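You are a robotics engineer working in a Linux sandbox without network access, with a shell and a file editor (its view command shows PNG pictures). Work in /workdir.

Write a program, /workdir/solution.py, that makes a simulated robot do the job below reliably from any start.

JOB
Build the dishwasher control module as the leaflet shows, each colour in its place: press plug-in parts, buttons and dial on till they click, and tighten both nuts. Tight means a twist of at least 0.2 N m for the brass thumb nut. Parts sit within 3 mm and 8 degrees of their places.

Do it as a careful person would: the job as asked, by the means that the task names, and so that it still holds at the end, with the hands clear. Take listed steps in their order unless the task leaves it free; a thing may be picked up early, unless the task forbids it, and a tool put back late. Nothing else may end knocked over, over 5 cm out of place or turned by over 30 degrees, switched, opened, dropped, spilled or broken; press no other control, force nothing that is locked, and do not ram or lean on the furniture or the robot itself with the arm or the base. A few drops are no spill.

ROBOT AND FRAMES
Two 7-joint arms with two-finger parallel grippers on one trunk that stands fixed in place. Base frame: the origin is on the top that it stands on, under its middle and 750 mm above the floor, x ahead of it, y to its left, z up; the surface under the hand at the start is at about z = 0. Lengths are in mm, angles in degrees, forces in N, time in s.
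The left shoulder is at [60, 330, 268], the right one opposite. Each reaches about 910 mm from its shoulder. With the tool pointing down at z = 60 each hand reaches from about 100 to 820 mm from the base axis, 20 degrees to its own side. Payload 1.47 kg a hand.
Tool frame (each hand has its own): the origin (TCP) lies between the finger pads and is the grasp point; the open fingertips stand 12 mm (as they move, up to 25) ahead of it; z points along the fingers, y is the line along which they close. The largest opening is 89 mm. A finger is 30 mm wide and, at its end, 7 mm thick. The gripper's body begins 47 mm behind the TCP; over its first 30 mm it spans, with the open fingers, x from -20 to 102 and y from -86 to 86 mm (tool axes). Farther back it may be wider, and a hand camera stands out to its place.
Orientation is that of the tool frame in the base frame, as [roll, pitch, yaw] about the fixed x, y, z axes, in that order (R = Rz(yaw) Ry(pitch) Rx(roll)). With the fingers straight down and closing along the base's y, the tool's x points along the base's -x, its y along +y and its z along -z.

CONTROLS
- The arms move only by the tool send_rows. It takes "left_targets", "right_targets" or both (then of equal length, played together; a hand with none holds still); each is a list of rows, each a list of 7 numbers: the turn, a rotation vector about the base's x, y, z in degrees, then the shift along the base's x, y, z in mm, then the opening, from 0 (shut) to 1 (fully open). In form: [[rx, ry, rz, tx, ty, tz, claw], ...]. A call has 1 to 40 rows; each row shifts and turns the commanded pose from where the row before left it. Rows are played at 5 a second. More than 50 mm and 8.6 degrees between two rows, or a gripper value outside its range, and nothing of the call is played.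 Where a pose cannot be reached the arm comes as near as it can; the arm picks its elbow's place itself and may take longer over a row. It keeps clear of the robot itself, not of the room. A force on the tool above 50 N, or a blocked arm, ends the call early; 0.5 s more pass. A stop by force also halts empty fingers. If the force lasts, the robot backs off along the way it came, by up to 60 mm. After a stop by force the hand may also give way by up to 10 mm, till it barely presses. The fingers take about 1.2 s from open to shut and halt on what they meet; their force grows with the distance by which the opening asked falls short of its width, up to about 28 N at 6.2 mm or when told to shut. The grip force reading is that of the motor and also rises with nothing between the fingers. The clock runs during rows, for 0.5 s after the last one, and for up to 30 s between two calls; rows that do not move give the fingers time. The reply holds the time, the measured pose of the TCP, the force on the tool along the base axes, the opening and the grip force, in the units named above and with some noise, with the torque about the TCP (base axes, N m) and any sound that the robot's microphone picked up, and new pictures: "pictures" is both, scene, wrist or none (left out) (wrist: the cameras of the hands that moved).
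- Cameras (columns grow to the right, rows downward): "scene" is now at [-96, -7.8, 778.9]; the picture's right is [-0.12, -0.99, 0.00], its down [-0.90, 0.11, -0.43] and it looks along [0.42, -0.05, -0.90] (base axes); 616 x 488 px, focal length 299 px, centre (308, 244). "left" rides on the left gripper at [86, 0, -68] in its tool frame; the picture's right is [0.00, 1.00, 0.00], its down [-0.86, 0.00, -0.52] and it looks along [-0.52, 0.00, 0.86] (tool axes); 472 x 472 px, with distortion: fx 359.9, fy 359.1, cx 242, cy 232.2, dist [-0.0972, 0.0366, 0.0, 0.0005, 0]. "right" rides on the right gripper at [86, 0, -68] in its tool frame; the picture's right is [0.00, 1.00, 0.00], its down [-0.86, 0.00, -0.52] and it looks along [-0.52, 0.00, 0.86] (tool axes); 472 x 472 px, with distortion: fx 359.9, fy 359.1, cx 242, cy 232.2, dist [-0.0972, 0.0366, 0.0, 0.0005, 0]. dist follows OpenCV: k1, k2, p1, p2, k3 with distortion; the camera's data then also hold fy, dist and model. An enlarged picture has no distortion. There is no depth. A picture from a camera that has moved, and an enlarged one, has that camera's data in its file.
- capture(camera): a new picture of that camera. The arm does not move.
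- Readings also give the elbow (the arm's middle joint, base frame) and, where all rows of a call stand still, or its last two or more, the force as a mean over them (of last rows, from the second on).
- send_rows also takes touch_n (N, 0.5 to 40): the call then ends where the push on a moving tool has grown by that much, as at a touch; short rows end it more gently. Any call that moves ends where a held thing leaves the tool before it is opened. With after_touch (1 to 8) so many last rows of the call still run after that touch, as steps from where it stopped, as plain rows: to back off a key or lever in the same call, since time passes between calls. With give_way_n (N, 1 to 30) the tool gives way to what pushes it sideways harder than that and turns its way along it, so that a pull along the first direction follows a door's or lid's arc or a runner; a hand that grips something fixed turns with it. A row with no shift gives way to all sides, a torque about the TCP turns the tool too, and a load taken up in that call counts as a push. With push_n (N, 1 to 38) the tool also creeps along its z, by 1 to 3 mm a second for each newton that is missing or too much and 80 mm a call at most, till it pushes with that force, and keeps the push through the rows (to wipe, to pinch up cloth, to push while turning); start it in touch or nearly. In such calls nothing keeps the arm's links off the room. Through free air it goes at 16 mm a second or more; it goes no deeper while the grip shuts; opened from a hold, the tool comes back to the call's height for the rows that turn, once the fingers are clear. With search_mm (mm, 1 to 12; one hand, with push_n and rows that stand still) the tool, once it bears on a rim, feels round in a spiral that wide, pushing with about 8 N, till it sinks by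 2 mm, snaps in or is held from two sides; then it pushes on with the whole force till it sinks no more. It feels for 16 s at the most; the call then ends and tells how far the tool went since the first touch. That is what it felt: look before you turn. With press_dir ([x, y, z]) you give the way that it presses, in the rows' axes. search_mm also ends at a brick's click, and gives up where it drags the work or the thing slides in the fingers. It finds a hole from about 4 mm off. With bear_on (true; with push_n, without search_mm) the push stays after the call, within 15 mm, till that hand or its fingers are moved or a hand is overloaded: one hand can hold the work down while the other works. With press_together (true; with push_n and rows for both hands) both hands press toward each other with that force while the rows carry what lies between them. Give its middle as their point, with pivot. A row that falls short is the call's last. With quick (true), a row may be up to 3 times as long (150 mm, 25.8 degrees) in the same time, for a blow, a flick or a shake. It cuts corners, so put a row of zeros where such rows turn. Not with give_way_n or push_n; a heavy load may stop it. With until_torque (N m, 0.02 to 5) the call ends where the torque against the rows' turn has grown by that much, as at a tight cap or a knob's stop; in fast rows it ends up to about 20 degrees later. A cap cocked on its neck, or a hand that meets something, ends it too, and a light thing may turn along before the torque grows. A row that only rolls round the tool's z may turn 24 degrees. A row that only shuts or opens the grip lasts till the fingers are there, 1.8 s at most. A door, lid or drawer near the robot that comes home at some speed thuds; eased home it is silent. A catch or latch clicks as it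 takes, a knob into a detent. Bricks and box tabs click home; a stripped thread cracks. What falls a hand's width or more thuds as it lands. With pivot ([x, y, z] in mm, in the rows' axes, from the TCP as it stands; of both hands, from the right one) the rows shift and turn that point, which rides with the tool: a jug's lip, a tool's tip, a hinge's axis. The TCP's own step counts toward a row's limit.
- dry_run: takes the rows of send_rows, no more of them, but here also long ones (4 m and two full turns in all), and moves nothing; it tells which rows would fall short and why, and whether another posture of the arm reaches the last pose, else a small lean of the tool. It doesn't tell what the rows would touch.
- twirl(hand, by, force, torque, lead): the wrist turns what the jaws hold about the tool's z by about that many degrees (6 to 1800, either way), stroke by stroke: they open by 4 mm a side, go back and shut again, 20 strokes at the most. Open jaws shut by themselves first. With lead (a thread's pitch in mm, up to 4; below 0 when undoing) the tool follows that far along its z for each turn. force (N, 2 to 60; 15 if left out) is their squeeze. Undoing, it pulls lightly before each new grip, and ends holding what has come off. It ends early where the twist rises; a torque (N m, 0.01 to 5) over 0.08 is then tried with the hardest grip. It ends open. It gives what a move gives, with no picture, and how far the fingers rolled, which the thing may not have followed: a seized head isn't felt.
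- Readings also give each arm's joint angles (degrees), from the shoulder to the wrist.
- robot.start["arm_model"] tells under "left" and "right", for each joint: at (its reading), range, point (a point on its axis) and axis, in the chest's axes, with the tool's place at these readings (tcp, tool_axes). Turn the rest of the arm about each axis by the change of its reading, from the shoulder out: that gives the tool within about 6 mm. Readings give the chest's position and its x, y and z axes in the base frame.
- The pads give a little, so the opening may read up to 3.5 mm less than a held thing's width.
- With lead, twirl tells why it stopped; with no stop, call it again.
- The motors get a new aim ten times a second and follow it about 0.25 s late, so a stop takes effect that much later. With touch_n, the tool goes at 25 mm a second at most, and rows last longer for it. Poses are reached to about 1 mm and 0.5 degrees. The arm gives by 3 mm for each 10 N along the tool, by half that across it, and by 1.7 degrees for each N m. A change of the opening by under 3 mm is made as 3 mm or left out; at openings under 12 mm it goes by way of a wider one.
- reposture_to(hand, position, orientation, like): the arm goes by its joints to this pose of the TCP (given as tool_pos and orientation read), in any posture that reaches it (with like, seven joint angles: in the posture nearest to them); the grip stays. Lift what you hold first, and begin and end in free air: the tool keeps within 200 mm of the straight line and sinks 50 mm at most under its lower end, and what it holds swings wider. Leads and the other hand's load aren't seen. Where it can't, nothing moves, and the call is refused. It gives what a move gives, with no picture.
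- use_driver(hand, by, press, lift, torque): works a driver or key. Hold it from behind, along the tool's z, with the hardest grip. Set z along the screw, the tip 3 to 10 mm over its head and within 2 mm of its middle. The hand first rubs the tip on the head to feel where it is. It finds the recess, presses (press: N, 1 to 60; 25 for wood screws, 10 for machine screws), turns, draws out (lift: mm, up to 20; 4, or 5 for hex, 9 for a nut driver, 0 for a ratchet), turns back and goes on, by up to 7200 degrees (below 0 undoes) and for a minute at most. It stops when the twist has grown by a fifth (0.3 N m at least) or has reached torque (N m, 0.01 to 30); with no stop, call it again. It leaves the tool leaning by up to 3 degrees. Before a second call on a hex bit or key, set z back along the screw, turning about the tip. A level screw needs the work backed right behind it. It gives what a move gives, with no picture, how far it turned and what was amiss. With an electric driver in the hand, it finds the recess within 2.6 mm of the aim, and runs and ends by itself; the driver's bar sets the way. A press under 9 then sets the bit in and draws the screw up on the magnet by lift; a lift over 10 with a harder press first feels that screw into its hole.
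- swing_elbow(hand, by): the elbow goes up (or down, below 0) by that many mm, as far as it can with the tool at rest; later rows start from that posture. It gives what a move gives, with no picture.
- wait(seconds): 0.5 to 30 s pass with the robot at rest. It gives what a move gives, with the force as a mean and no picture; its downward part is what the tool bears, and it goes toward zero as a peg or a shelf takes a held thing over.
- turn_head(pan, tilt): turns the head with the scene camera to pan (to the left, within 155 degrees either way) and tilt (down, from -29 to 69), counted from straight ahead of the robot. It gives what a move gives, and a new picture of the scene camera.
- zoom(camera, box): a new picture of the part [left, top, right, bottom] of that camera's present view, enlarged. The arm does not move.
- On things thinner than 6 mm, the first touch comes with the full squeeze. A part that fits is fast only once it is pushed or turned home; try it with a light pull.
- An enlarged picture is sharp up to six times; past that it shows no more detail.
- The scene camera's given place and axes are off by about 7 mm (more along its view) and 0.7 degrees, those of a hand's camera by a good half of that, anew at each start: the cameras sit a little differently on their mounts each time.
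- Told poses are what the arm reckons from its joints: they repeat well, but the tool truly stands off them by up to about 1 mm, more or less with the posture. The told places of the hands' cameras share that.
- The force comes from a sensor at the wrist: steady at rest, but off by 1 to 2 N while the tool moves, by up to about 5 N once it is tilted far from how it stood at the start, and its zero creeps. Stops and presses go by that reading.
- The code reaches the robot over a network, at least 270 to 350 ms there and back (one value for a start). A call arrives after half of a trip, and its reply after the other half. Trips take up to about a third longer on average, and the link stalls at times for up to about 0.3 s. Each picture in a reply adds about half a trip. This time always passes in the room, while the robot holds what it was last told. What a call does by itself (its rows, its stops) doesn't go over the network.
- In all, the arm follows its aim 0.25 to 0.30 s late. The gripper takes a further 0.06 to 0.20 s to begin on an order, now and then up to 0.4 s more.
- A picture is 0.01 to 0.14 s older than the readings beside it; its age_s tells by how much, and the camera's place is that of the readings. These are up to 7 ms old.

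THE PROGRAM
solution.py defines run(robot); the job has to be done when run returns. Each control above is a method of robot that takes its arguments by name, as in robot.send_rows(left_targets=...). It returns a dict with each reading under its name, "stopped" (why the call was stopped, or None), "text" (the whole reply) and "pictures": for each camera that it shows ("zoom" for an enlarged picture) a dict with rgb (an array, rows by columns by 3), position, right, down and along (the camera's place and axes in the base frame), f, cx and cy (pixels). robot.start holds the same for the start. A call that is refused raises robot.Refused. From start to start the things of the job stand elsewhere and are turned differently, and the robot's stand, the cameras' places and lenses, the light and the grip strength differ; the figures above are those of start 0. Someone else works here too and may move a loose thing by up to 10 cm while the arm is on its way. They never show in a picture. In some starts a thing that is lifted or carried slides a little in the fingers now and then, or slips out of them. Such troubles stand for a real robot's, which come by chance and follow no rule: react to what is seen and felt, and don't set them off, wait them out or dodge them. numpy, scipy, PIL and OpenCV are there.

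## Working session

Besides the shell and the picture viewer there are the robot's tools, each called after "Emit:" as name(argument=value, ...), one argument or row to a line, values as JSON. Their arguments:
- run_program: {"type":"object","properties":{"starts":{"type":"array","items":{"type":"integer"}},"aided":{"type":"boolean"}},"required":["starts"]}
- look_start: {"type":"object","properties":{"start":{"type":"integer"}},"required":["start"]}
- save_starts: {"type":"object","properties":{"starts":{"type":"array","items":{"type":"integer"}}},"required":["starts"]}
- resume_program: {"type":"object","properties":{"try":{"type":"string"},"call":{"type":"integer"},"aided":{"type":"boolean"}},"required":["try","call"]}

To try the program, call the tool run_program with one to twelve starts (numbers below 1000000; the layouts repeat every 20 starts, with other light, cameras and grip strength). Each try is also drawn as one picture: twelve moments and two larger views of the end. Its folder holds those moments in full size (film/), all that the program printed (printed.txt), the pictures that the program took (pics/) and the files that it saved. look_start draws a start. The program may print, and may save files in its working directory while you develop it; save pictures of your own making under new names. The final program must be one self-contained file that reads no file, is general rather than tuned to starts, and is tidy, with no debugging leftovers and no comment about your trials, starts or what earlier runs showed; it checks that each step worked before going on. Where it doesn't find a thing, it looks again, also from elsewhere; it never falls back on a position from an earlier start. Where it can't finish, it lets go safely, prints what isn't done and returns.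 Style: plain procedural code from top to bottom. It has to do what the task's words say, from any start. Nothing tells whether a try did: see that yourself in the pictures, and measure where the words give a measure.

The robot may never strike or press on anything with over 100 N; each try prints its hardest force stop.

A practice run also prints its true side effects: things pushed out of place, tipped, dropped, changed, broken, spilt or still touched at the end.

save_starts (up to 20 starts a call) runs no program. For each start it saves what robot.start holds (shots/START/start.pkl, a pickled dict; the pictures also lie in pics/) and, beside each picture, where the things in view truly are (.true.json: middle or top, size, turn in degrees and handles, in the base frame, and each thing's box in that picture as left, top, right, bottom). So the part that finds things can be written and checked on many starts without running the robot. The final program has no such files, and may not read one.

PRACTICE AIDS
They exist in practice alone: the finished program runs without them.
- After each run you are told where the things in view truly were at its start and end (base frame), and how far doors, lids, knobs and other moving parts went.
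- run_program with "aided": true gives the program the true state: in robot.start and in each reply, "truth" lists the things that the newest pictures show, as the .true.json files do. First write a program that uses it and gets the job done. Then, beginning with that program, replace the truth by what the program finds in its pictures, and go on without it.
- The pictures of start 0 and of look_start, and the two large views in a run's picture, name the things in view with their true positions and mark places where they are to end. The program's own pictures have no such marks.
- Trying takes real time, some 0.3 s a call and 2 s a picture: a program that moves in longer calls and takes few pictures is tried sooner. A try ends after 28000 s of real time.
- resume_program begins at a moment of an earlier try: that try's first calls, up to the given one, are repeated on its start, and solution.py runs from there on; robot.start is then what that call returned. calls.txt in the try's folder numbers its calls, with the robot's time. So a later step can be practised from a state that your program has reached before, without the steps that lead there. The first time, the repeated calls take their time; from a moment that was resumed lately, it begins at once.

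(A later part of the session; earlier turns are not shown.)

```bash
cd /workdir && cat dev/sol/e_move* dev/sol/f_stock*
```

```text
# ---------------------------------------------------------------------------------------------
# Moving and taking pictures
# ---------------------------------------------------------------------------------------------

OPEN_LEVEL = 320
TRAVEL_LEVELS = 110, 150, 200, 260, OPEN_LEVEL, 400
SHELF_FRONT, SHELF_UNDERSIDE = 470, 635


def call(control, **arguments):
    """Uses one of the robot's controls, and notes the readings, a click, and a thing that got away."""
    reply = getattr(STATE["robot"], control)(**arguments)
    if "left_tool_pos" in reply:
        STATE["reading"] = reply
    STATE["clicked"] |= "snap" in str(reply.get("heard"))
    load = STATE["load"]
    if load and ("left the tool" in str(reply.get("stopped")) or opening_of(load["hand"]) < load["width"] / 2):
        STATE["load"] = None
        STATE["fallen"][load["name"]] = tool_pose(load["hand"]) @ load["hold"]
        if not is_small(load["name"]):
            STATE["things"] = []
        raise Setback(f"the {load['name']} slipped out of the fingers")
    return reply


def play(hand, rows, **options):
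    rows = [[*map(float, row), STATE["claw"][hand]] for row in rows]
    return call("send_rows", **{hand + "_targets": rows}, **options)


def set_jaws(hand, opening):
    STATE["claw"][hand] = float(min(opening / FULL_OPENING, 1))
    play(hand, np.zeros((1, 6)))


def push(hand, force, rows=8):
    """Presses along the fingers, giving way to the sides."""
    play(hand, np.zeros((rows, 6)), push_n=force, give_way_n=1)


def glide(hand, goal, step=40, **options):
    """Moves the tool along a straight line; tells whether it got there."""
    now = tool_pose(hand)
    move = np.r_[turn_between(now, goal), (goal - now)[:3, 3]]
    count = min(39, int(max(np.linalg.norm(move[:3]) / 8, np.linalg.norm(move[3:]) / step)) + 1)
    reply = play(hand, [move / count] * count + [np.zeros(6)], **options)
    return not reply["stopped"] and alike(tool_pose(hand), goal, 3, 3)


def go(hand, goal, step=40):
    if not glide(hand, goal, step):
        STATE["failures"].append((hand, goal))
        raise Setback(f"the {hand} hand didn't get where it was sent")


def lift(hand, height):
    glide(hand, raised(tool_pose(hand), height), 25)


def swept_points(hand):
    """Points through a hand and what it holds, in the tool's frame."""
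    points, load = list(hand_points(round(opening_of(hand)), 0)), STATE["load"]
    if load and load["hand"] == hand:
        points.append(carry(load["hold"], shape_of(load["name"])["points"]))
    return np.vstack(points)


def route_is_clear(hand, stops, room):
    """Whether the arm and its load pass clear of all, the wall shelf too, as the joints run from stop to stop."""
    joints = np.vstack([np.linspace(start, end, 16) for start, end in zip(stops, stops[1:])])
    (tools, places, _), points = arm_frames(hand, joints), swept_points(hand)
    wrists = tools[:, :3, 3] - 250 * tools[:, :3, 2]
    places = np.concatenate([places, wrists[:, None]], 1)
    if ((places[..., 0] + 45 > SHELF_FRONT) & (places[..., 2] + 60 > SHELF_UNDERSIDE)).any():
        return False
    costs = np.array([crowding(room, carry(raised(tool, -20), points)) for tool in tools])
    return costs.max() < BARRED and costs.max() <= max(costs[0], costs[-1]) + 4


def at_level(pose, level):
    return raised(pose, max(0, level - pose[2, 3]))


def routes(hand, goal, joints):
    """Routes to a goal as poses and joint angles: clear ones from low to high, then any over everything."""
    room, doubtful = room_maps(), []
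    for level, via in product(TRAVEL_LEVELS, (None, "middle", "home")):
        poses, seeds = [at_level(tool_pose(hand), level), at_level(goal, level)], [joints_of(hand), joints]
        if via == "middle":
            seeds.insert(1, np.mean(seeds, 0))
            poses.insert(1, arm_frames(hand, seeds[1][None])[0][0])
            poses[1][:3, 3] = (poses[0] + poses[2])[:3, 3] / 2
        if via == "home":
            poses.insert(1, shift(*shoulder_of(hand)[:2] * (1, .5) + (260, 0), level) @ pointing(0))
            seeds.insert(1, postures(hand, poses[1][None], room, 0)[1][0])
        stops, short = solve_arm(hand, np.array(poses), np.array(seeds))
        poses = np.where(short[:, None, None] < 2, poses, arm_frames(hand, stops)[0])
        if short.max() < 50 and route_is_clear(hand, stops, room):
            yield poses, stops
        elif level == OPEN_LEVEL and (not STATE["load"] or is_small(STATE["load"]["name"])):
            doubtful.append((poses, stops))
    yield from doubtful


def follow(hand, poses, stops):
    """Rises to the first pose of a route and goes on by the joints; tells whether the robot took it."""
    if poses[0][2, 3] > tool_pose(hand)[2, 3] + 3:
        lift(hand, poses[0][2, 3] - tool_pose(hand)[2, 3])
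    for pose, joints in zip(poses[1:], stops[1:]):
        angles = Rotation.from_matrix(pose[:3, :3]).as_euler("xyz", degrees=True)
        try:
            reply = call("reposture_to", hand=hand, position=pose[:3, 3].tolist(), orientation=angles.tolist(),
                         like=joints.tolist())
        except STATE["robot"].Refused:
            return False
        if reply["stopped"]:
            raise Setback(f"the {hand} hand was stopped on its way")
    return True


def travel(hand, goal, joints):
    """Takes the tool through free air to a goal, in this posture and no higher than it has to."""
    clear_the_way(hand)
    near = alike(tool_pose(hand), goal, 30, 25) and np.abs(joints - joints_of(hand)).max() < 60
    if not near and not any(follow(hand, *route) for route in routes(hand, goal, joints)):
        STATE["failures"].append((hand, goal))
        raise Setback(f"the {hand} hand found no way")
    if not alike(tool_pose(hand), goal, 2, 2):
        go(hand, goal)


def visit(hand, goal):
    """Takes the tool to a pose in free air, in whichever posture suits."""
    if not alike(tool_pose(hand), goal, 3, 3):
        travel(hand, goal, postures(hand, goal[None], room_maps(), 0)[1][0])


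def park(hand):
    side = np.sign(shoulder_of(hand)[1])
    visit(hand, shift(*shoulder_of(hand)[:2] + (170, 330 * side), 340) @ pointing(60 * side))
    STATE["out"] -= {hand}


def clear_the_way(hand):
    """Parks the other hand, if it is out."""
    others = STATE["out"] - {hand}
    STATE["out"] = set()
    try:
        for other in others:
            park(other)
    finally:
        STATE["out"] |= {hand}


def looking_at(point, azimuth, tilt, distance):
    """The tool's pose for a camera that looks at this point."""
    return shift(*point) @ pointing(azimuth, tilt) @ shift(*-CAMERA_PLACE - distance * CAMERA_AXES[:, 2])


def photograph(hand):
    return make_view(hand, call("capture", camera=hand)["pictures"][hand])


def close_up(hand, point, size):
    """An enlarged picture of a square of this size round a point."""
    lens = dict(STATE["lens"][hand], told=tool_pose(hand) @ STATE["lens"][hand]["on_tool"])
    edge = len(lens["rgb"])
    half = np.clip(size / 2 * pixels_per_mm(lens, point), edge / 12, edge / 2)
    middle = project(lens, point).clip(half, edge - half)
    reply = call("zoom", camera=hand, box=np.r_[middle - half, middle + half].tolist())
    return make_view(hand, reply["pictures"]["zoom"])
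# ---------------------------------------------------------------------------------------------
# Taking stock
# ---------------------------------------------------------------------------------------------

STATIONS = {"right": (-160, -380, -600), "left": (500, 270, 60)}
STATION_SHIFTS = (0, 0), (-45, 60), (40, -60)


def survey():
    """Pictures of the bench from above, from other places each time."""
    x, y = STATION_SHIFTS[STATE["surveys"] % len(STATION_SHIFTS)]
    STATE["surveys"] += 1
    views = []
    for hand, stations in STATIONS.items():
        for station in stations:
            visit(hand, shift(345 + x, station + y, 420) @ pointing(0, 28) @ shift(*-CAMERA_PLACE))
            if opening_of(hand) < FULL_OPENING - 5:
                set_jaws(hand, FULL_OPENING)
            views.append(photograph(hand))
    return views


def unit_close_ups(hand, azimuth):
    """Enlarged pictures of the unit's two ends, with the camera toward this azimuth."""
    visit(hand, looking_at(STATE["unit"][:3, 3], azimuth, 15, 340) @ shift(20, 0, 0))
    return [close_up(hand, carry(STATE["unit"], (x, 0, 15)), 200) for x in (-80, 80)]


def calibrate_on_housing(hand):
    """Views the empty housing from three sides, which also tells which way round it stands."""
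    outward = heading(STATE["unit"][:3, 3] - shoulder_of(hand))
    views = [view for angle in (-80, 0, 80) for view in unit_close_ups(hand, outward + angle)]
    shape, studs = shape_of("housing"), make_shape(STUD_SOLIDS, 2)
    for span, lift_slack in ((12, 8), (4, 2), (3, 2)):
        fits = [fit_flat(view, shape, STATE["unit"], span, (-1, 0, 1), 1, (9, 9, lift_slack, .5, .5, 5), 8)
                for view in views]
        way = max((0, 180), key=lambda way: sum(fit_quality(match_edges(view, studs, pose @ turn("z", way), 1.5))
                                                for view, (_, pose) in zip(views, fits)))
        quality = min(quality for quality, _ in fits)
        if quality > .3:
            quality, STATE["unit"] = calibrate(hand, views, shape, [pose @ turn("z", way) for _, pose in fits])
    if quality < .45:
        STATE["mount"][hand] = np.eye(4)
        raise Setback("the housing wasn't seen clearly")


def measure_unit(hand, azimuth):
    """Sets the unit's pose by where its two studs are seen."""
    studs = []
    for view, (x, y) in zip(unit_close_ups(hand, azimuth), STUDS):
        quality, pose = fit_flat(view, shape_of("unit"), STATE["unit"], 6, (-1.5, 0, 1.5))
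        if quality < .4:
            STATE["stale"] = True
            raise Setback("the housing isn't where it was")
        studs.append(carry(pose, (x, y, 0)))
    STATE["unit"] = (shift(*np.mean(studs, 0)) @ turn("z", heading(studs[1] - studs[0]))
                     @ shift(*-np.mean(STUDS, 0), 0))


def is_sure(thing):
    return thing.get("quality", 1) >= SURE


def loose_names():
    """The names of the small parts that are still to be fitted."""
    return {step[0] for step in STATE["steps"] if is_small(step[0])}


def missing_names():
    """The things still to be fitted whose places aren't known for sure."""
    known = Counter(thing["name"] for thing in STATE["things"] if is_sure(thing))
    return list(Counter(step[0] for step in STATE["steps"]) - known)


def note(thing):
    """Lists a part that has been made out, unless a clearer one is known in the same place."""
    rivals = [other for other in STATE["things"] if apart(thing["pose"], other["pose"]) < 11]
    if all(other.get("quality", 1) < thing["quality"] for other in rivals):
        for other in rivals:
            forget(other)
        STATE["things"].append(thing)


def forget(thing):
    STATE["things"] = [other for other in STATE["things"] if other is not thing]


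def find_parts(views):
    """Takes a close look at each small outline, the clearest first, until no part is missing."""
    scores = np.maximum(*[blob_scores([view for view in views if view["hand"] == hand]) for hand in HANDS])
    nearest = np.argmin([view["remoteness"] for view in views], 0)
    scores[grown(depth_inside(STATE["clutter"]) > 24, 24) > 0] /= 2
    scores[grown(height_map(STATE["things"] + [dict(name="unit", pose=STATE["unit"])]), 4) > 0] = 0
    for place in (np.zeros(2), *map(shoulder_of, HANDS)):
        scores[distances_from(place) < 72] = 0
    for least, index in product((2.6, 2, 1.6), reversed(range(len(views)))):
        hand = views[index]["hand"]
        while any(map(is_small, missing_names())) and scores[nearest == index].max(initial=0) > least:
            place = MAP_PLACES.reshape(-1, 2)[(scores * (nearest == index)).argmax()]
            visit(hand, views[index]["tool"])
            thing = identify(close_up(hand, np.r_[place, 14], 80), place, loose_names(), 8)
            scores[distances_from(place) < (5 if thing else 12)] = 0
            if thing:
                note(thing)
                scores[grown(height_map([thing]), 10 if is_sure(thing) else 0) > 0] = 0


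def take_stock():
    """Finds the housing, the trays, whatever else stands about, and the things that are missing."""
    STATE["stale"] = True
    views = survey()
    unit = find_large("unit", views)
    if not STATE["calibrated"]:
        if unit is None:
            raise Setback("the housing wasn't found")
        STATE["unit"] = laid_flat(unit, 0)
        for hand in HANDS:
            calibrate_on_housing(hand)
        STATE["calibrated"] = True
    elif unit is not None:
        STATE["unit"] = laid_flat(unit, 0) @ turn("z", 180 * (unit[:3, 0] @ STATE["unit"][:3, 0] < 0))
    STATE["trays"] = STATE["trays"] or [
        dict(name="tray", pose=fit_large("tray", best_view("tray", views, guess), guess, 3)[1])
        for score, guess in rough_places("tray", views) if score > .45]
    STATE["things"] = [thing for thing in STATE["things"] if is_small(thing["name"]) and is_sure(thing)]
    for name in missing_names():
        pose = None if is_small(name) else find_large(name, views)
        if pose is not None:
            STATE["things"].append(dict(name=name, pose=pose))
            STATE["homes"].setdefault(name, pose)
    known = height_map(STATE["things"] + STATE["trays"] + [dict(name="unit", pose=STATE["unit"])])
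    STATE["clutter"] = clutter_map(views, grown(known, 16) > 0)
    find_parts(views)
    for thing in STATE["things"]:
        STATE["clutter"] &= grown(height_map([thing]), 22) == 0
    for place in (np.zeros(2), *map(shoulder_of, HANDS)):
        STATE["clutter"] &= distances_from(place) > 150
    STATE["stale"] = False
```

```bash
cd /workdir && cat dev/sol/g_handle*
```

```text
# ---------------------------------------------------------------------------------------------
# Picking up and setting down
# ---------------------------------------------------------------------------------------------

UP = np.array([0, 0, 1.])
LEAST_TILT, MOST_TILT = -15, 66


def seat_of(step):
    """The pose that a step's thing is to end in."""
    name, x, y, z = step
    return STATE["unit"] @ shift(x, y, z + (spec_of(name)["size"][2] / 2 if is_small(name) else 0))


def settled(name, pose):
    """How a small part comes to rest if it is let go in this pose."""
    axis = np.abs(pose[2, :3]).argmax()
    levelling = Rotation.align_vectors([UP], [pose[:3, axis] * np.sign(pose[2, axis])])[0]
    pose = nudged(pose, np.r_[0, 0, 0, levelling.as_rotvec(degrees=True)], np.eye(3))
    return raised(pose, support_under(pose[:3, 3]) + extent(name, pose, UP) / 2 - pose[2, 3])


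def small_grip(thing, aim, cost, azimuth, tilt, offset, height, gap):
    """A grip with the part so far toward the camera, and the fingertips so high above its foot."""
    name, pose = thing["name"], thing["pose"]
    width = extent(name, pose, pointing(azimuth)[:3, 1])
    tips = pose[2, 3] - extent(name, pose, UP) / 2 + height + 15 * abs(np.sin(np.radians(tilt)))
    tool = (shift(*pose[:2, 3], tips) @ turn("z", azimuth) @ shift(-offset, 0, 0)
            @ pointing(0, tilt) @ shift(0, 0, -tip_length(width)))
    return dict(thing=thing, aim=aim, tool=tool, width=width, gap=gap, cost=cost + 5 - gap)


def covers_unit(thing):
    return (height_map([thing]) * height_map([dict(name="unit", pose=STATE["unit"])])).any()


def grips_on(thing, aim):
    """Grips to "fit" a thing at once, to "tip" it a quarter turn toward upright, or only to "move" it."""
    name, pose, spec = thing["name"], thing["pose"], spec_of(thing["name"])
    if not is_small(name):
        return [dict(thing=thing, aim=aim, width=spec["width"], gap=8, cost=abs(tilt) / 2,
                     tool=(raised(pose, abs(tilt) / 6) @ shift(*spec["grip"]) @ pointing(spec["heading"] + way, tilt)
                           @ shift(0, 0, -tip_length(spec["width"]))))
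                for way, tilt in product((0, 180), (0, LEAST_TILT, 18))
                if aim == ("move" if covers_unit(thing) else "fit")]
    lean, gaps = lean_of(pose), (5, 2.5)
    on_end = abs(lean - 90) > 45
    front = heading(pose[:3, 0 if on_end else 2])
    spins = on_end and is_round(name)
    square = np.arange(0, 360, 15) if spins else (front, front + 180)
    if aim == "fit":
        return [small_grip(thing, aim, extra, azimuth, 0, 0, spec["bare"] + extra, gap)
                for azimuth, extra, gap in product(square, (0, 2), gaps) if lean < 6]
    if aim == "tip":
        tilts = (-3, 3) if is_round(name) else (-10, -3, 3)
        return [small_grip(thing, aim, 2 * tilts.index(tilt) + 2 * (height - 1), azimuth, tilt,
                           extent(name, pose, pointing(azimuth)[:3, 0]) / 2 - 16.5, height, gap)
                for azimuth, tilt, height, gap in product(square if on_end else [front], tilts, (1, 3.8), gaps)
                if lean > 60]
    azimuths = front + np.arange(0, 360, 30 if spins else 90)
    return [small_grip(thing, aim, 22 + abs(tilt) / 8 + abs(offset) / 2 + height, azimuth, tilt,
                       offset - 15 * np.sin(np.radians(tilt)), height, gap)
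            for azimuth, tilt, offset, height, gap
            in product(azimuths, (0, LEAST_TILT, 25, 45), (0, -6, 6, -11, 11), (1.5, 4, 7), gaps)
            if not (tilt and abs(offset) > 6)]


def clear_roll(hand, tool, wrist, way, room):
    """How far the tool can roll one way round a nut, with its wrist that far round already."""
    width = PARTS["nut"]["size"][0]
    for angle in range(0, 168, 12):
        if way * wrist + angle > 148 or hand_crowding(room, tool @ turn("z", way * (angle + 12)), width, 4) > 12:
            return angle
    return 168


def wrist_angle(hand, tool):
    """About how far the last joint is from its middle in this pose."""
    return wrap(heading(tool[:3, 3] - shoulder_of(hand)) - azimuth_of(tool))


def plan_seating(hand, step, hold, width, room):
    """The best of the turns at which a thing that is held in this way can go into its seat."""
    name, options = step[0], []
    for angle in (range(0, 360, 15) if is_round(name) else (0, 180) if is_small(name) else (0,)):
        tool, cost = seat_of(step) @ turn("z", angle) @ inverse(hold), 0
        if name == "nut":
            wrist = wrist_angle(hand, tool)
            cost = (168 - clear_roll(hand, tool, wrist, 1, room)) / 6 + BARRED * (abs(wrist) > 152)
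        options.append(dict(tool=tool, angle=angle, width=width, gap=3, cost=cost))
    return cheapest(hand, options, room)


def seating_handicaps(step):
    """For each hand, how much worse than the other it is placed to seat a small part."""
    _, depth, height = spec_of(step[0])["size"]
    hold = shift(0, 0, tip_length(depth) + spec_of(step[0])["bare"] - height / 2) @ turn("x", 180)
    room = room_maps()
    costs = {hand: plan_seating(hand, step, hold, depth, room)["cost"] for hand in HANDS}
    return {hand: max(0, cost - min(costs.values()) - 6) for hand, cost in costs.items()}


def plan_grip(thing, step, aims=("fit", "tip", "move")):
    """The cheapest grip on a thing by either hand, counting in what it takes to seat it."""
    room, best = room_maps(thing), dict(cost=BARRED)
    for aim, hand in product(aims, sorted(HANDS, key=lambda hand: hand not in STATE["out"])):
        grips = grips_on(thing, aim)
        for grip in grips:
            grip["cost"] += 2 * (hand not in STATE["out"]) + STATE["handicaps"][hand] * (aim == "fit")
            if not is_small(thing["name"]):
                goal = seat_of(step) if aim == "fit" else raised(STATE["homes"][thing["name"]], 6)
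                tool = goal @ inverse(thing["pose"]) @ grip["tool"]
                grip["sequel"] = cheapest(hand, [dict(tool=tool, width=grip["width"], gap=3, cost=0)], room)
                grip["cost"] += grip["sequel"]["cost"]
        best = cheapest(hand, grips, room, best)
    return best


def plan_next_grip(thing, step):
    """A grip on the thing or, if it is hemmed in, on a part that is in the way."""
    grip = plan_grip(thing, step)
    neighbours = [other for other in STATE["things"] if other is not thing and is_small(other["name"])
                  and apart(other["pose"], thing["pose"]) < 60]
    for other in sorted(neighbours, key=lambda other: apart(other["pose"], thing["pose"])):
        if grip["cost"] >= BARRED:
            grip = plan_grip(other, step, ("move",))
    if grip["cost"] >= BARRED:
        forget(thing)
        raise Setback(f"the {thing['name']} can't be reached")
    return grip


def look_again(hand, thing, ends_known):
    """Measures a thing's pose from just above it."""
    name, pose = thing["name"], thing["pose"]
    if is_small(name):
        found = identify(close_up(hand, pose[:3, 3], 80), pose[:3, 3], loose_names(), 9)
        found = found["pose"] if found and found["name"] == name else None
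        if found is not None and ends_known and found[:3, 2] @ pose[:3, 2] < -.7:
            found = found @ turn("x", 180)
    else:
        quality, found = fit_flat(photograph(hand), shape_of(name), pose, 8, np.arange(-3, 4), 1, (9, 9, 2, 2, 2, 5))
        found = found if quality > .45 else None
    if found is None:
        forget(thing)
        raise Setback(f"the {name} isn't where it was")
    thing["pose"] = found


def hover_over(thing, step):
    """Brings a hand over the next thing to be gripped, and gives the grip as seen from there."""
    grip, ends_known = plan_next_grip(thing, step), False
    for _ in range(4):
        hand, before = grip["hand"], grip["thing"]["pose"]
        travel(hand, raised(grip["tool"], HOVER), grip["joints"])
        look_again(hand, grip["thing"], ends_known)
        ends_known |= before[:3, 2] @ grip["thing"]["pose"][:3, 2] < -.7
        grip = plan_next_grip(thing, step)
        if grip["hand"] == hand and alike(raised(grip["tool"], HOVER), tool_pose(hand), 25, 35):
            return grip
    raise Setback(f"no grip on the {thing['name']} held good")


def take(grip):
    """Closes the fingers on a thing and lifts it."""
    hand, thing, tool, width = grip["hand"], grip["thing"], grip["tool"], grip["width"]
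    opening = width + 2 * grip["gap"]
    set_jaws(hand, opening)
    go(hand, raised(tool, 32), 20)
    arrived = glide(hand, raised(tool, 6), 5, touch_n=4) and glide(hand, tool, 3, touch_n=4)
    if arrived:
        set_jaws(hand, 0)
    forget(thing)
    if not arrived or abs(opening_of(hand) - width) > 3:
        STATE["failures"].append((hand, tool))
        set_jaws(hand, opening)
        lift(hand, HOVER)
        raise Setback(f"the fingers didn't get hold of the {thing['name']}")
    hold = inverse(tool) @ thing["pose"]
    hold[::2, 3] = (inverse(tool_pose(hand)) @ thing["pose"])[::2, 3]
    down = -turn("z", azimuth_of(tool))[:3, 0] if grip["aim"] == "tip" else -UP
    STATE["load"] = dict(hand=hand, name=thing["name"], width=opening_of(hand), hold=hold,
                         origin=thing["pose"], down=down @ thing["pose"][:3, :3])
    lift(hand, HOVER)


def let_go(gap):
    load, STATE["load"] = STATE["load"], None
    set_jaws(load["hand"], load["width"] + 2 * gap)


def free_spots(room, near, hands):
    """Roomy places on the bench or a tray that these hands reach, with their costs, the best first."""
    space = depth_inside(np.isin(room["heights"], (0, TRAY_TOP)) & (room["clutter"] == 0))
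    costs = distances_from(near) / 60 + np.maximum(70 - space, 0) / 6
    for hand in hands:
        costs += np.maximum(np.abs(distances_from(shoulder_of(hand)) - 460) - 200, 0) / 8
    usable = ((space > 32) & (MAP_PLACES[..., 0] > 160))[::15, ::15]
    spots = zip(costs[::15, ::15][usable], MAP_PLACES[::15, ::15][usable])
    return sorted(spots, key=lambda spot: spot[0])[:40]


def plan_setting_down(load):
    """The best place and attitude for the hand to leave its load in, with a view to the next grip."""
    hand, name, hold, room = load["hand"], load["name"], load["hold"], room_maps()
    if not is_small(name):
        places = [(0, STATE["homes"][name] @ inverse(hold))]
    else:
        next_hand = min(HANDS, key=lambda other: STATE["handicaps"][other] + 10 * (other != hand))
        down = hold[:3, :3] @ load["down"]
        tilt = np.clip(np.degrees(np.arctan2(-down[0], down[2])), LEAST_TILT, MOST_TILT)
        spots, places = free_spots(room, (load["origin"] + STATE["unit"])[:2, 3] / 2, {hand, next_hand}), []
        for azimuth in range(0, 360, 30):
            attitude = pointing(azimuth, tilt)
            pose = attitude @ hold
            foot = pose[:3, 3] - UP * extent(name, pose, UP) / 2
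            tipping = pointing(heading(pose[:3, 2]), -6)
            for cost, spot in spots:
                place = np.r_[spot, support_under(spot)]
                if abs(pose[2, 2]) < .7:
                    tool = shift(*place + 30 * UP) @ tipping
                    cost += hand_crowding(room, tool, 20, 5) + max(0, abs(wrist_angle(next_hand, tool)) - 130) / 4
                places.append((cost, shift(*place - foot) @ attitude))
    options = [dict(tool=raised(tool, 6), width=load["width"], gap=5, cost=cost) for cost, tool in places]
    return cheapest(hand, options, room)


def set_down():
    """Leaves a small part on a free spot, and a large one where it came from."""
    load = STATE["load"]
    hand, name, plan = load["hand"], load["name"], plan_setting_down(load)
    if plan["cost"] >= BARRED:
        raise Setback(f"there is no room to set the {name} down")
    travel(hand, raised(plan["tool"], HOVER), plan["joints"])
    go(hand, raised(plan["tool"], 30), 20)
    if glide(hand, plan["tool"], 4, touch_n=4):
        glide(hand, raised(plan["tool"], -12), 1, touch_n=2)
    if is_small(name) and tool_pose(hand)[2, 3] > plan["tool"][2, 3] + 3:
        STATE["failures"].append((hand, plan["tool"]))
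        lift(hand, HOVER)
        raise Setback(f"something is in the way of setting the {name} down")
    pose = tool_pose(hand) @ load["hold"]
    STATE["things"].append(dict(name=name, pose=settled(name, pose) if is_small(name) else pose))
    STATE["stale"] |= not is_small(name)
    let_go(5)
    lift(hand, HOVER)
```

```bash
cd /workdir && cat dev/sol/h_fit* dev/sol/i_run*
```

```text
# ---------------------------------------------------------------------------------------------
# Fitting
# ---------------------------------------------------------------------------------------------

TIGHT_TORQUE = .3


def add_to_unit(step):
    """Counts the step as done, and its thing as a piece of the unit."""
    x, y, z = (inverse(STATE["unit"]) @ seat_of(step))[:3, 3]
    solids = [(a + x, b + y, width, depth, low + z, high + z, rounded)
              for a, b, width, depth, low, high, rounded in spec_of(step[0])["solids"]]
    STATE["built"] = dict(size=STATE["built"]["size"], solids=STATE["built"]["solids"] + solids)
    STATE["steps"].pop(0)


def check_hold(view):
    """Measures how the load sits in the fingers; it may have slid or swung between them."""
    load, tool = STATE["load"], view["tool"]
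    shape, expected, axes = shape_of(load["name"]), tool @ load["hold"], tool[:3, :3]
    small = is_small(load["name"])
    spin = 0 if small else 1
    quality, pose = refine(view, shape, expected, (1, .3, .2, spin, spin, spin), axes)
    guesses = [nudged(expected, np.r_[0, 0, 0, 0, swing, 0], axes) for swing in range(-20, 21, 4)]
    placings = likely_placings(view, shape, guesses, 8, 1, axes.T[::2])[:5]
    slid = best_of([refine(view, shape, start, (2, .3, 2, spin, 8, spin), axes) for start in placings], pose)
    has_slid = slid[0] > quality + (.16 if small else .03)
    if has_slid:
        quality, pose = slid
    if quality > .3:
        load["hold"] = inverse(tool) @ pose
    if (has_slid and small) or not alike(tool @ load["hold"], expected, 20, 15):
        raise Setback(f"the {load['name']} has slid in the fingers")


def check_seat(view, step):
    """Measures where the unit stands by the surroundings of a seat."""
    name, x, y, _ = step
    nearby = [solid for solid in STATE["built"]["solids"]
              if abs(solid[0] - x) < solid[2] / 2 + 70 and abs(solid[1] - y) < solid[3] / 2 + 70]
    width, depth, height = spec_of(name)["size"]
    along, _, ahead = STATE["load"]["hold"][:3, 3]
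    view["screens"].append(box(along, 0, width + 2, depth + 2, ahead - height / 2 - 1, ahead + height / 2 + 1))
    shape = make_shape([(a - x, b - y, *rest) for a, b, *rest in nearby], 2)
    quality, pose = fit_flat(view, shape, STATE["unit"] @ shift(x, y, 0), 6, (-1.5, 0, 1.5), slack=(9, 9, 0, 0, 0, 1))
    if quality < .33:
        STATE["stale"] = True
        raise Setback("the housing isn't where it was")
    STATE["unit"] = pose @ shift(-x, -y, 0)


def carry_to_seat(step):
    """Takes the load to above its seat; gives the turn at which it is to go in."""
    load = STATE["load"]
    plan = plan_seating(load["hand"], step, load["hold"], load["width"], room_maps())
    if plan["cost"] >= BARRED:
        raise Setback(f"the seat of the {step[0]} can't be reached")
    travel(load["hand"], raised(plan["tool"], HOVER), plan["joints"])
    return plan["angle"]


def seated_tool(step, angle):
    return seat_of(step) @ turn("z", angle) @ inverse(STATE["load"]["hold"])


def height_over(hand, tool):
    return tool_pose(hand)[2, 3] - tool[2, 3]


def lay_in(step):
    """Lowers the board or the fascia over the studs."""
    hand = STATE["load"]["hand"]
    carry_to_seat(step)
    check_hold(photograph(hand))
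    tool = seated_tool(step, 0)
    go(hand, raised(tool, 50), 15)
    go(hand, raised(tool, 44))
    if glide(hand, raised(tool, 22), 1.5, touch_n=5):
        glide(hand, raised(tool, -4), 2, touch_n=6)
    if abs(height_over(hand, tool)) > 2.5:
        glide(hand, raised(tool, HOVER), 10)
        check_hold(photograph(hand))
        raise Setback(f"the {step[0]} didn't go down over the studs")
    let_go(6)
    add_to_unit(step)
    lift(hand, HOVER)


def start_in(step, leeway):
    """Lowers a small part until it is within the leeway of its seat; gives the tool's pose for that seat."""
    hand, angle = STATE["load"]["hand"], carry_to_seat(step)
    for _ in range(3):
        go(hand, raised(seated_tool(step, angle), 32), 25)
        view = close_up(hand, seat_of(step)[:3, 3] + 10 * UP, 110)
        check_hold(view)
        check_seat(view, step)
        tool = seated_tool(step, angle)
        go(hand, raised(tool, 14), 10)
        STATE["clicked"] = False
        glide(hand, raised(tool, 9), 2.5, touch_n=3) and glide(hand, raised(tool, -5), 1, touch_n=3)
        if height_over(hand, tool) > leeway:
            play(hand, np.zeros((2, 6)), push_n=8 if step[0] == "nut" else 14, search_mm=3)
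        if STATE["clicked"] or height_over(hand, tool) <= leeway:
            return tool
        lift(hand, 20)
    raise Setback(f"the {step[0]} didn't find its seat")


def press_with_fingertips(hand, step):
    """Presses on a part that sits in its seat but hasn't clicked."""
    top = seat_of(step)[:3, 3] + UP * spec_of(step[0])["size"][2] / 2
    tool = shift(*top) @ pointing(azimuth_of(tool_pose(hand))) @ shift(0, 0, -tip_length(0))
    go(hand, raised(tool, 14), 15)
    set_jaws(hand, 0)
    glide(hand, raised(tool, -3), 1, touch_n=3)
    for force in (31, 37, 37):
        if not STATE["clicked"]:
            push(hand, force, 10)
    push(hand, 1)


def press_in(step):
    """Presses a plug-in part, a button cap or the dial home until it clicks."""
    hand = STATE["load"]["hand"]
    start_in(step, 3.5)
    for force in (22,) if step in PLUG_INS else (14, 22):
        if not STATE["clicked"]:
            push(hand, force)
    push(hand, 1, 6)
    let_go(3)
    try:
        if not STATE["clicked"]:
            lift(hand, 25)
            press_with_fingertips(hand, step)
    finally:
        add_to_unit(step)
        if not STATE["clicked"]:
            STATE["faults"].append(f"the {step[0]} is in its place but didn't click")
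    lift(hand, HOVER)


def roll(hand, angle, rate, **options):
    """Rolls the tool about its fingers' line; gives how far it went and whether it was stopped."""
    before, count = tool_pose(hand), int(np.ceil(abs(angle) / rate))
    reply = play(hand, [np.r_[before[:3, 2] * angle / count, 0, 0, 0]] * count, **options)
    return angle + wrap(azimuth_of(before) - azimuth_of(tool_pose(hand)) - angle), bool(reply["stopped"])


def regrip_nut(hand, start, sunk):
    """Lets go of a nut, rolls back to the start of the stroke and grips it again, so much lower."""
    set_jaws(hand, PARTS["nut"]["size"][0] + 8)
    back = (azimuth_of(start) - azimuth_of(tool_pose(hand)) + 30) % 360 - 30
    if back > 8:
        roll(hand, -back, 23)
    go(hand, raised(start, -sunk))
    set_jaws(hand, 0)


def twist_on(hand):
    return -np.dot(STATE["reading"][hand + "_wrist_torque"], tool_pose(hand)[:3, 2])


def screw_on(step):
    """Starts a nut on its stud, runs it down stroke by stroke and tightens it."""
    hand = STATE["load"]["hand"]
    seated = start_in(step, THREAD_LENGTH + 1.3)
    push(hand, 4, 5)
    room, tool = room_maps(), tool_pose(hand)
    wrist = joints_of(hand)[6] * STATE["arms"][hand]["axis"][0][2]
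    stroke = max(clear_roll(hand, tool, wrist, 1, room), 24)
    back = min(clear_roll(hand, tool, wrist, -1, room), 168 - stroke)
    start = shift(*tool[:2, 3], seated[2, 3] + THREAD_LENGTH + 1) @ pointing(azimuth_of(tool) + back)
    STATE["load"] = None
    add_to_unit(step)
    fault = "a nut is on its stud but isn't tight"
    STATE["faults"].append(fault)
    turns, full = 0, THREAD_LENGTH / THREAD_PITCH
    while turns < full + 4:
        rolled, snug = roll(hand, stroke, 23 if turns + stroke / 360 < full - .7 else 6, until_torque=.12)
        turns, stroke, back = turns + rolled / 360, stroke + back, 0
        regrip_nut(hand, start, min(turns, full) * THREAD_PITCH)
        if snug:
            slack = twist_on(hand)
            rolled, tight = roll(hand, min(stroke, 58), 1.5, until_torque=TIGHT_TORQUE)
            if turns > full - 1.5 and (tight or twist_on(hand) - slack > .8 * TIGHT_TORQUE):
                STATE["faults"].remove(fault)
                break
            turns += rolled / 360
            regrip_nut(hand, start, min(turns, full) * THREAD_PITCH)
        play(hand, [(0, 0, 0, 0, 0, -1)])
    set_jaws(hand, PARTS["nut"]["size"][0] + 8)
    lift(hand, HOVER)
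# ---------------------------------------------------------------------------------------------
# The job
# ---------------------------------------------------------------------------------------------

ROUNDS_PER_STEP = 10


def begin(robot):
    start = robot.start
    chest = shift(*start["chest position"])
    chest[:3, :3] = np.transpose(start["chest axes"])
    STATE.clear()
    STATE.update(robot=robot, reading=start, arms=start["arm_model"], chest=chest, out=set(HANDS), load=None,
                 claw=dict.fromkeys(HANDS, 1.), mount={hand: np.eye(4) for hand in HANDS}, calibrated=False,
                 unit=None, built=dict(LARGE["housing"]), things=[], trays=[], clutter=MAP_PLACES[..., 0] > 400,
                 stale=True, surveys=0, steps=list(STEPS), failures=[], faults=[], clicked=False,
                 homes={}, fallen={}, refusals=[])
    STATE["lens"] = {hand: make_view(hand, start["pictures"][hand]) for hand in HANDS}
    for hand, lens in STATE["lens"].items():
        lens["on_tool"] = inverse(lens["tool"]) @ lens["told"]
        glide(hand, at_level(tool_pose(hand), OPEN_LEVEL))


def work_on(step):
    """One round of work on a step: fits its thing, or gets it nearer to where it can be fitted."""
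    name = step[0]
    if STATE["load"]:
        set_down()
    if STATE["stale"] or all(thing["name"] != name for thing in STATE["things"]):
        take_stock()
    things = [thing for thing in STATE["things"] if thing["name"] == name]
    if not things:
        STATE["things"] = []
        raise Setback(f"the {name} wasn't found")
    thing = min(things, key=lambda thing: (not is_sure(thing), lean_of(thing["pose"])))
    if name in STATE["fallen"] and not is_small(name) and alike(thing["pose"], seat_of(step), 3, 1.5):
        forget(thing)
        add_to_unit(step)
        return
    STATE["handicaps"] = seating_handicaps(step) if is_small(name) else dict.fromkeys(HANDS, 0)
    if not is_small(name) and not covers_unit(thing):
        grip = plan_next_grip(thing, step)
        measure_unit(grip["hand"], azimuth_of(grip["sequel"]["tool"]))
    grip = hover_over(thing, step)
    take(grip)
    if grip["aim"] != "fit":
        set_down()
    elif not is_small(name):
        lay_in(step)
    elif name == "nut":
        screw_on(step)
    else:
        press_in(step)


def attempt(action, *arguments):
    try:
        action(*arguments)
    except (Setback, STATE["robot"].Refused) as trouble:
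        print(f"Setback: {trouble}")


def run(robot):
    begin(robot)
    rounds = Counter()
    while STATE["steps"] and rounds[STATE["steps"][0]] < ROUNDS_PER_STEP:
        rounds[STATE["steps"][0]] += 1
        attempt(work_on, STATE["steps"][0])
    for _ in range(3):
        if STATE["load"]:
            attempt(set_down)
    for hand in list(STATE["out"]):
        attempt(park, hand)
    undone = STATE["faults"] + [f"the {step[0]} isn't fitted" for step in STATE["steps"]]
    print("Not done: " + "; ".join(undone) if undone else "The module is built.")
```

```bash
cd /workdir && cat dev/sol/b_vision*
```

```text
# ---------------------------------------------------------------------------------------------
# Pictures, and fitting shapes to them
# ---------------------------------------------------------------------------------------------

def tool_pose(hand):
    reading = STATE["reading"]
    return shift(*reading[hand + "_tool_pos"]) @ turn("xyz", reading[hand + "_orientation"])


def opening_of(hand):
    return STATE["reading"][hand + "_opening"]


def make_view(hand, picture):
    """A picture with its camera, the hand that took it, and the slopes of its colours."""
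    told = shift(*picture["position"])
    axes = np.column_stack([picture["right"], picture["down"], picture["along"]])
    told[:3, :3] = Rotation.from_matrix(axes).as_matrix()
    rgb = np.asarray(picture["rgb"], np.float32)
    smooth = cv2.GaussianBlur(16 * np.sqrt(rgb), (0, 0), .7 if "dist" in picture else 1.3)
    slope_u = cv2.Sobel(smooth, cv2.CV_32F, 1, 0, scale=1 / 8)
    slope_v = cv2.Sobel(smooth, cv2.CV_32F, 0, 1, scale=1 / 8)
    grain = np.percentile(np.sqrt((slope_u ** 2 + slope_v ** 2).sum(2)), 30)
    return dict(hand=hand, told=told, tool=tool_pose(hand), opening=opening_of(hand), screens=[], rgb=rgb,
                focal=np.array([picture["f"], picture.get("fy", picture["f"])]),
                centre=np.array([picture["cx"], picture["cy"]]) - .5,
                dist=np.array(picture.get("dist", np.zeros(5)), float),
                slope_u=slope_u, slope_v=slope_v, faint=.5 + 2.5 * grain, maps={})


def eye_of(view):
    return view["told"] @ STATE["mount"][view["hand"]]


def project(view, points):
    eye = eye_of(view)
    local = (np.asarray(points, float) - eye[:3, 3]) @ eye[:3, :3]
    flat = np.clip(local[..., :2] / np.maximum(local[..., 2:], 1), -2, 2)
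    square = (flat ** 2).sum(-1, keepdims=True)
    stretch = 1 + view["dist"][0] * square + view["dist"][1] * square ** 2
    return view["centre"] + view["focal"] * flat * stretch


def on_level(view, pixel, z):
    """The point at height z that this pixel shows."""
    eye = eye_of(view)
    bent = (np.asarray(pixel, float) - view["centre"]) / view["focal"]
    flat = bent
    for _ in range(5):
        square = flat @ flat
        flat = bent / (1 + view["dist"][0] * square + view["dist"][1] * square ** 2)
    ray = eye[:3, :3] @ np.r_[flat, 1]
    return eye[:3, 3] + ray * (z - eye[2, 3]) / ray[2]


def pixels_per_mm(view, point):
    eye = eye_of(view)
    return view["focal"][0] / max((point - eye[:3, 3]) @ eye[:3, 2], 50)


def sample(image, pixels):
    pixels = np.asarray(pixels, np.float32)
    grid = pixels.reshape(len(pixels), -1, 2)
    values = cv2.remap(image, grid, None, cv2.INTER_LINEAR, borderMode=cv2.BORDER_REPLICATE)
    return values.reshape(pixels.shape[:-1] + image.shape[2:])


def in_sight(view, points, border=3):
    """Which of the points lie in the picture and not behind the gripper."""
    pixels = project(view, points)
    inside = ((pixels > border) & (pixels < len(view["rgb"]) - 1 - border)).all(1)
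    half, tip = view["opening"] / 2, tip_length(view["opening"])
    gripper = [box(0, 0, 56, 190, -100, -45), *view["screens"]]
    for side in (-1, 1):
        gripper += [box(0, side * (half + 6.5), 31, 12, -20, tip + 1),
                    box(0, side * (half + 18), 40, 36, -60, tip - 34)]
    to_tool = inverse(view["tool"])
    eye = carry(to_tool, eye_of(view)[:3, 3])
    inside[inside] = ~hidden(carry(to_tool, np.asarray(points)[inside]), eye, np.array(gripper, float))
    return inside


def visible_edges(view, shape, pose):
    """The shape's edge points that the view shows, and their normals in the picture."""
    eye = carry(inverse(pose), eye_of(view)[:3, 3])
    points, tangents = [shape["points"]], [shape["tangents"]]
    for x, y, width, _, low, high, rounded in shape["solids"]:
        if rounded and high - low > 2 * shape["spacing"]:
            heights = np.arange(low + shape["spacing"], high - 1, shape["spacing"])
            toward = np.arctan2(eye[1] - y, eye[0] - x)
            spread = np.arccos(min(1, width / 2 / (np.hypot(eye[0] - x, eye[1] - y) + 1e-6)))
            for angle in (toward - spread, toward + spread):
                foot = x + width / 2 * np.cos(angle), y + width / 2 * np.sin(angle), 0
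                points.append(np.outer(heights, (0, 0, 1)) + foot)
                tangents.append(np.tile((0, 0, 1), (len(heights), 1)))
    points, tangents = np.vstack(points), np.vstack(tangents)
    seen = in_sight(view, carry(pose, points))
    seen[seen] = ~hidden(points[seen], eye, shape["solids"])
    points, tangents = points[seen], tangents[seen]
    along = project(view, carry(pose, points + .1 * tangents)) - project(view, carry(pose, points))
    return points, along[:, ::-1] * (-1, 1) / (np.linalg.norm(along, axis=1, keepdims=True) + 1e-9)


def edge_strength(view, across, along):
    """From 0 to 1: how clearly the colour changes across an edge rather than along it."""
    excess = np.maximum(np.sqrt((across ** 2).sum(-1)) - np.sqrt((along ** 2).sum(-1)), 0)
    return excess / (excess + view["faint"])


def edge_maps(view, blur):
    """Edge strength for eight directions, spread over so many pixels."""
    if blur not in view["maps"]:
        maps = []
        for angle in np.arange(8) * np.pi / 8:
            cos, sin = float(np.cos(angle)), float(np.sin(angle))
            strength = edge_strength(view, cos * view["slope_u"] + sin * view["slope_v"],
                                     cos * view["slope_v"] - sin * view["slope_u"])
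            spread = cv2.GaussianBlur(cv2.dilate(strength, np.ones((blur, blur))), (0, 0), blur / 3)
            maps.append(np.pad(spread[1:-1, 1:-1], 1, constant_values=.1))
        view["maps"][blur] = np.array(maps)
    return view["maps"][blur]


def likely_placings(view, shape, guesses, span, step, axes):
    """Slides each guess over a grid along two axes; gives the poses that meet most edges, best first."""
    line = np.arange(-span, span + step / 2, step)
    grid = np.stack(np.meshgrid(line, line), -1).reshape(-1, 2).astype(np.float32)
    maps = edge_maps(view, 1 + 2 * int(step * pixels_per_mm(view, guesses[0][:3, 3]) / 2))
    found = []
    for guess in guesses:
        points, normals = visible_edges(view, shape, guess)
        if len(points) < 20:
            continue
        every = 1 + len(points) // 300
        points, normals = carry(guess, points[::every]), normals[::every]
        pixels = project(view, points)
        drift = np.array([(project(view, points + axis) - pixels).ravel() for axis in axes], np.float32)
        places = (pixels + .5).astype(np.float32) + (grid @ drift).reshape(len(grid), -1, 2)
        places = places.astype(int).clip(0, maps.shape[1] - 1)
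        bins = np.round(np.arctan2(normals[:, 1], normals[:, 0]) / np.pi * 8).astype(int) % 8
        scores = maps[bins, places[..., 1], places[..., 0]].mean(1)
        peaks = np.flatnonzero(scores == cv2.dilate(scores.reshape(len(line), -1), np.ones((3, 3))).ravel())
        found += [(scores[k], shift(*(grid[k] @ axes)) @ guess) for k in peaks[np.argsort(-scores[peaks])][:4]]
    return [pose for _, pose in sorted(found, key=lambda entry: -entry[0])]


def match_edges(view, shape, pose, reach):
    """Pairs the shape's visible edge points with the picture's edges within reach (mm) of them."""
    points, normals = visible_edges(view, shape, pose)
    if len(points) < 20:
        return None
    scale = pixels_per_mm(view, carry(pose, points.mean(0)))
    reach = max(reach * scale, 1.5)
    offsets = np.linspace(-reach - 1, reach + 1, 2 * int(2 * reach + 2) + 1)
    pixels = project(view, carry(pose, points))
    line = pixels[:, None] + offsets[:, None] * normals[:, None]
    slope_u, slope_v = sample(view["slope_u"], line), sample(view["slope_v"], line)
    cos, sin = normals[:, :1, None], normals[:, 1:, None]
    across, along = cos * slope_u + sin * slope_v, cos * slope_v - sin * slope_u
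    steep, strength = np.linalg.norm(across, axis=2), edge_strength(view, across, along)[:, 1:-1]
    before, here, after = steep[:, :-2], steep[:, 1:-1], steep[:, 2:]
    merit = (here >= before) & (here > after)
    merit = merit * strength * np.sqrt(here) * np.exp(-(offsets[1:-1] / reach) ** 2)
    pick = np.arange(len(points)), merit.argmax(1)
    between = .5 * (before - after)[pick] / np.minimum((before - 2 * here + after)[pick], -1e-6)
    miss = offsets[1:-1][pick[1]] + between.clip(-1, 1) * (offsets[1] - offsets[0])
    return dict(points=points, normals=normals, pixels=pixels + miss[:, None] * normals, miss=miss,
                strength=strength[pick] * (merit[pick] > 0), reach=reach, scale=scale)


def edge_equations(view, pose, pairs):
    """The weighted misses of paired edges, the points, and how moving a point changes its miss."""
    points = carry(pose, pairs["points"])
    pixels = project(view, points)
    miss = ((pairs["pixels"] - pixels) * pairs["normals"]).sum(1)
    slope = np.stack([((project(view, points + .1 * axis) - pixels) * pairs["normals"]).sum(1) / .1
                      for axis in np.eye(3)], 1)
    weight = pairs["strength"] / np.sqrt(1 + (3 * miss / pairs["reach"]) ** 2) / 2
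    return miss * weight, points, slope * weight[:, None]


def motion_columns(points, slope, origin, axes):
    return np.c_[slope @ axes, np.radians(np.cross(points - origin, slope) @ axes)]


def agreement(pairs):
    """For each edge point, from 0 to 1: how clearly the picture shows it just where it belongs."""
    return pairs["strength"] * np.exp(-(pairs["miss"] / max(.6 * pairs["scale"], 1.2)) ** 2)


def fit_quality(pairs):
    return 0 if pairs is None else agreement(pairs).mean()


def all_round_quality(view, shape, pose):
    """The quality of a fit, with its weakest side counting for half."""
    pairs = match_edges(view, shape, pose, .8)
    if pairs is None:
        return 0
    bearings, agreed = heading((pairs["pixels"] - project(view, pose[:3, 3])).T), agreement(pairs)
    sides = [agreed[np.abs(wrap(bearings - bearing)) < 45] for bearing in range(0, 360, 30)]
    return (agreed.mean() + min(side.mean() for side in sides if len(side))) / 2


def evidence(view, shape, pose, quality):
    """How strongly a fit speaks for a shape: long outlines count for more."""
    return (quality - .3) * np.sqrt(len(visible_edges(view, shape, pose)[0]))


def refine(view, shape, pose, slack, axes=np.eye(3), reaches=(1.6, 1.2, .8, .8)):
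    """Fits a nearly right pose, free by the slack in six directions; gives its quality and the pose."""
    slack, total = np.array(slack, float) + 1e-4, np.zeros(6)
    for reach in reaches:
        pairs = match_edges(view, shape, pose, reach)
        if pairs is None:
            return 0, pose
        for _ in range(2):
            miss, points, slope = edge_equations(view, pose, pairs)
            columns = motion_columns(points, slope, pose[:3, 3], axes)
            step = np.linalg.solve(columns.T @ columns + np.diag(slack ** -2), columns.T @ miss - total / slack ** 2)
            pose, total = nudged(pose, step, axes), total + step
    return fit_quality(match_edges(view, shape, pose, reaches[-1])), pose


def best_of(fits, otherwise):
    return max(fits, key=lambda fit: fit[0], default=(0, otherwise))


def fit_flat(view, shape, guess, span, angles=(0,), step=1., slack=(9, 9, 0, 0, 0, 5), tries=3):
    """Fits a shape that rests at a known height, within span of the guess and at one of these turns."""
    lifts = np.arange(-(slack[2] // 2), slack[2] // 2 + 1) * 2.5
    guesses = [nudged(guess, np.r_[0, 0, lift, 0, 0, angle], np.eye(3)) for angle in angles for lift in lifts]
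    placings = likely_placings(view, shape, guesses, span, step, np.eye(3)[:2])[:tries]
    return best_of([refine(view, shape, pose, slack, reaches=(1.6 * step, 1.2, .8, .8)) for pose in placings], guess)


def calibrate(hand, views, shape, poses):
    """Works out how a hand's camera sits on its mount from several views of one thing."""
    pairs = [match_edges(view, shape, pose, 1.2) for view, pose in zip(views, poses)]
    pose, total = laid_flat(poses[-1], 0), np.zeros(12)
    slack = np.array([30, 30, 1e-3, 1e-3, 1e-3, 10, 2.5, 2.5, 6, .35, .35, .35])
    for round_ in range(16):
        if round_ in (10, 13):
            pairs = [match_edges(view, shape, pose, 1.) for view in views]
        normal, pull = np.diag(slack ** -2), -total / slack ** 2
        for view, pair in zip(views, pairs):
            miss, points, slope = edge_equations(view, pose, dict(pair, reach=pair["reach"] + 30 * .5 ** round_))
            eye = eye_of(view)
            columns = np.c_[motion_columns(points, slope, pose[:3, 3], np.eye(3)),
                            -motion_columns(points, slope, eye[:3, 3], eye[:3, :3])]
            normal, pull = normal + columns.T @ columns, pull + columns.T @ miss
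        step = np.linalg.solve(normal, pull)
        pose, total = nudged(pose, step[:6], np.eye(3)), total + step
        STATE["mount"][hand] = STATE["mount"][hand] @ nudged(np.eye(4), step[6:], np.eye(3))
    return min(fit_quality(match_edges(view, shape, pose, .8)) for view in views), pose
```

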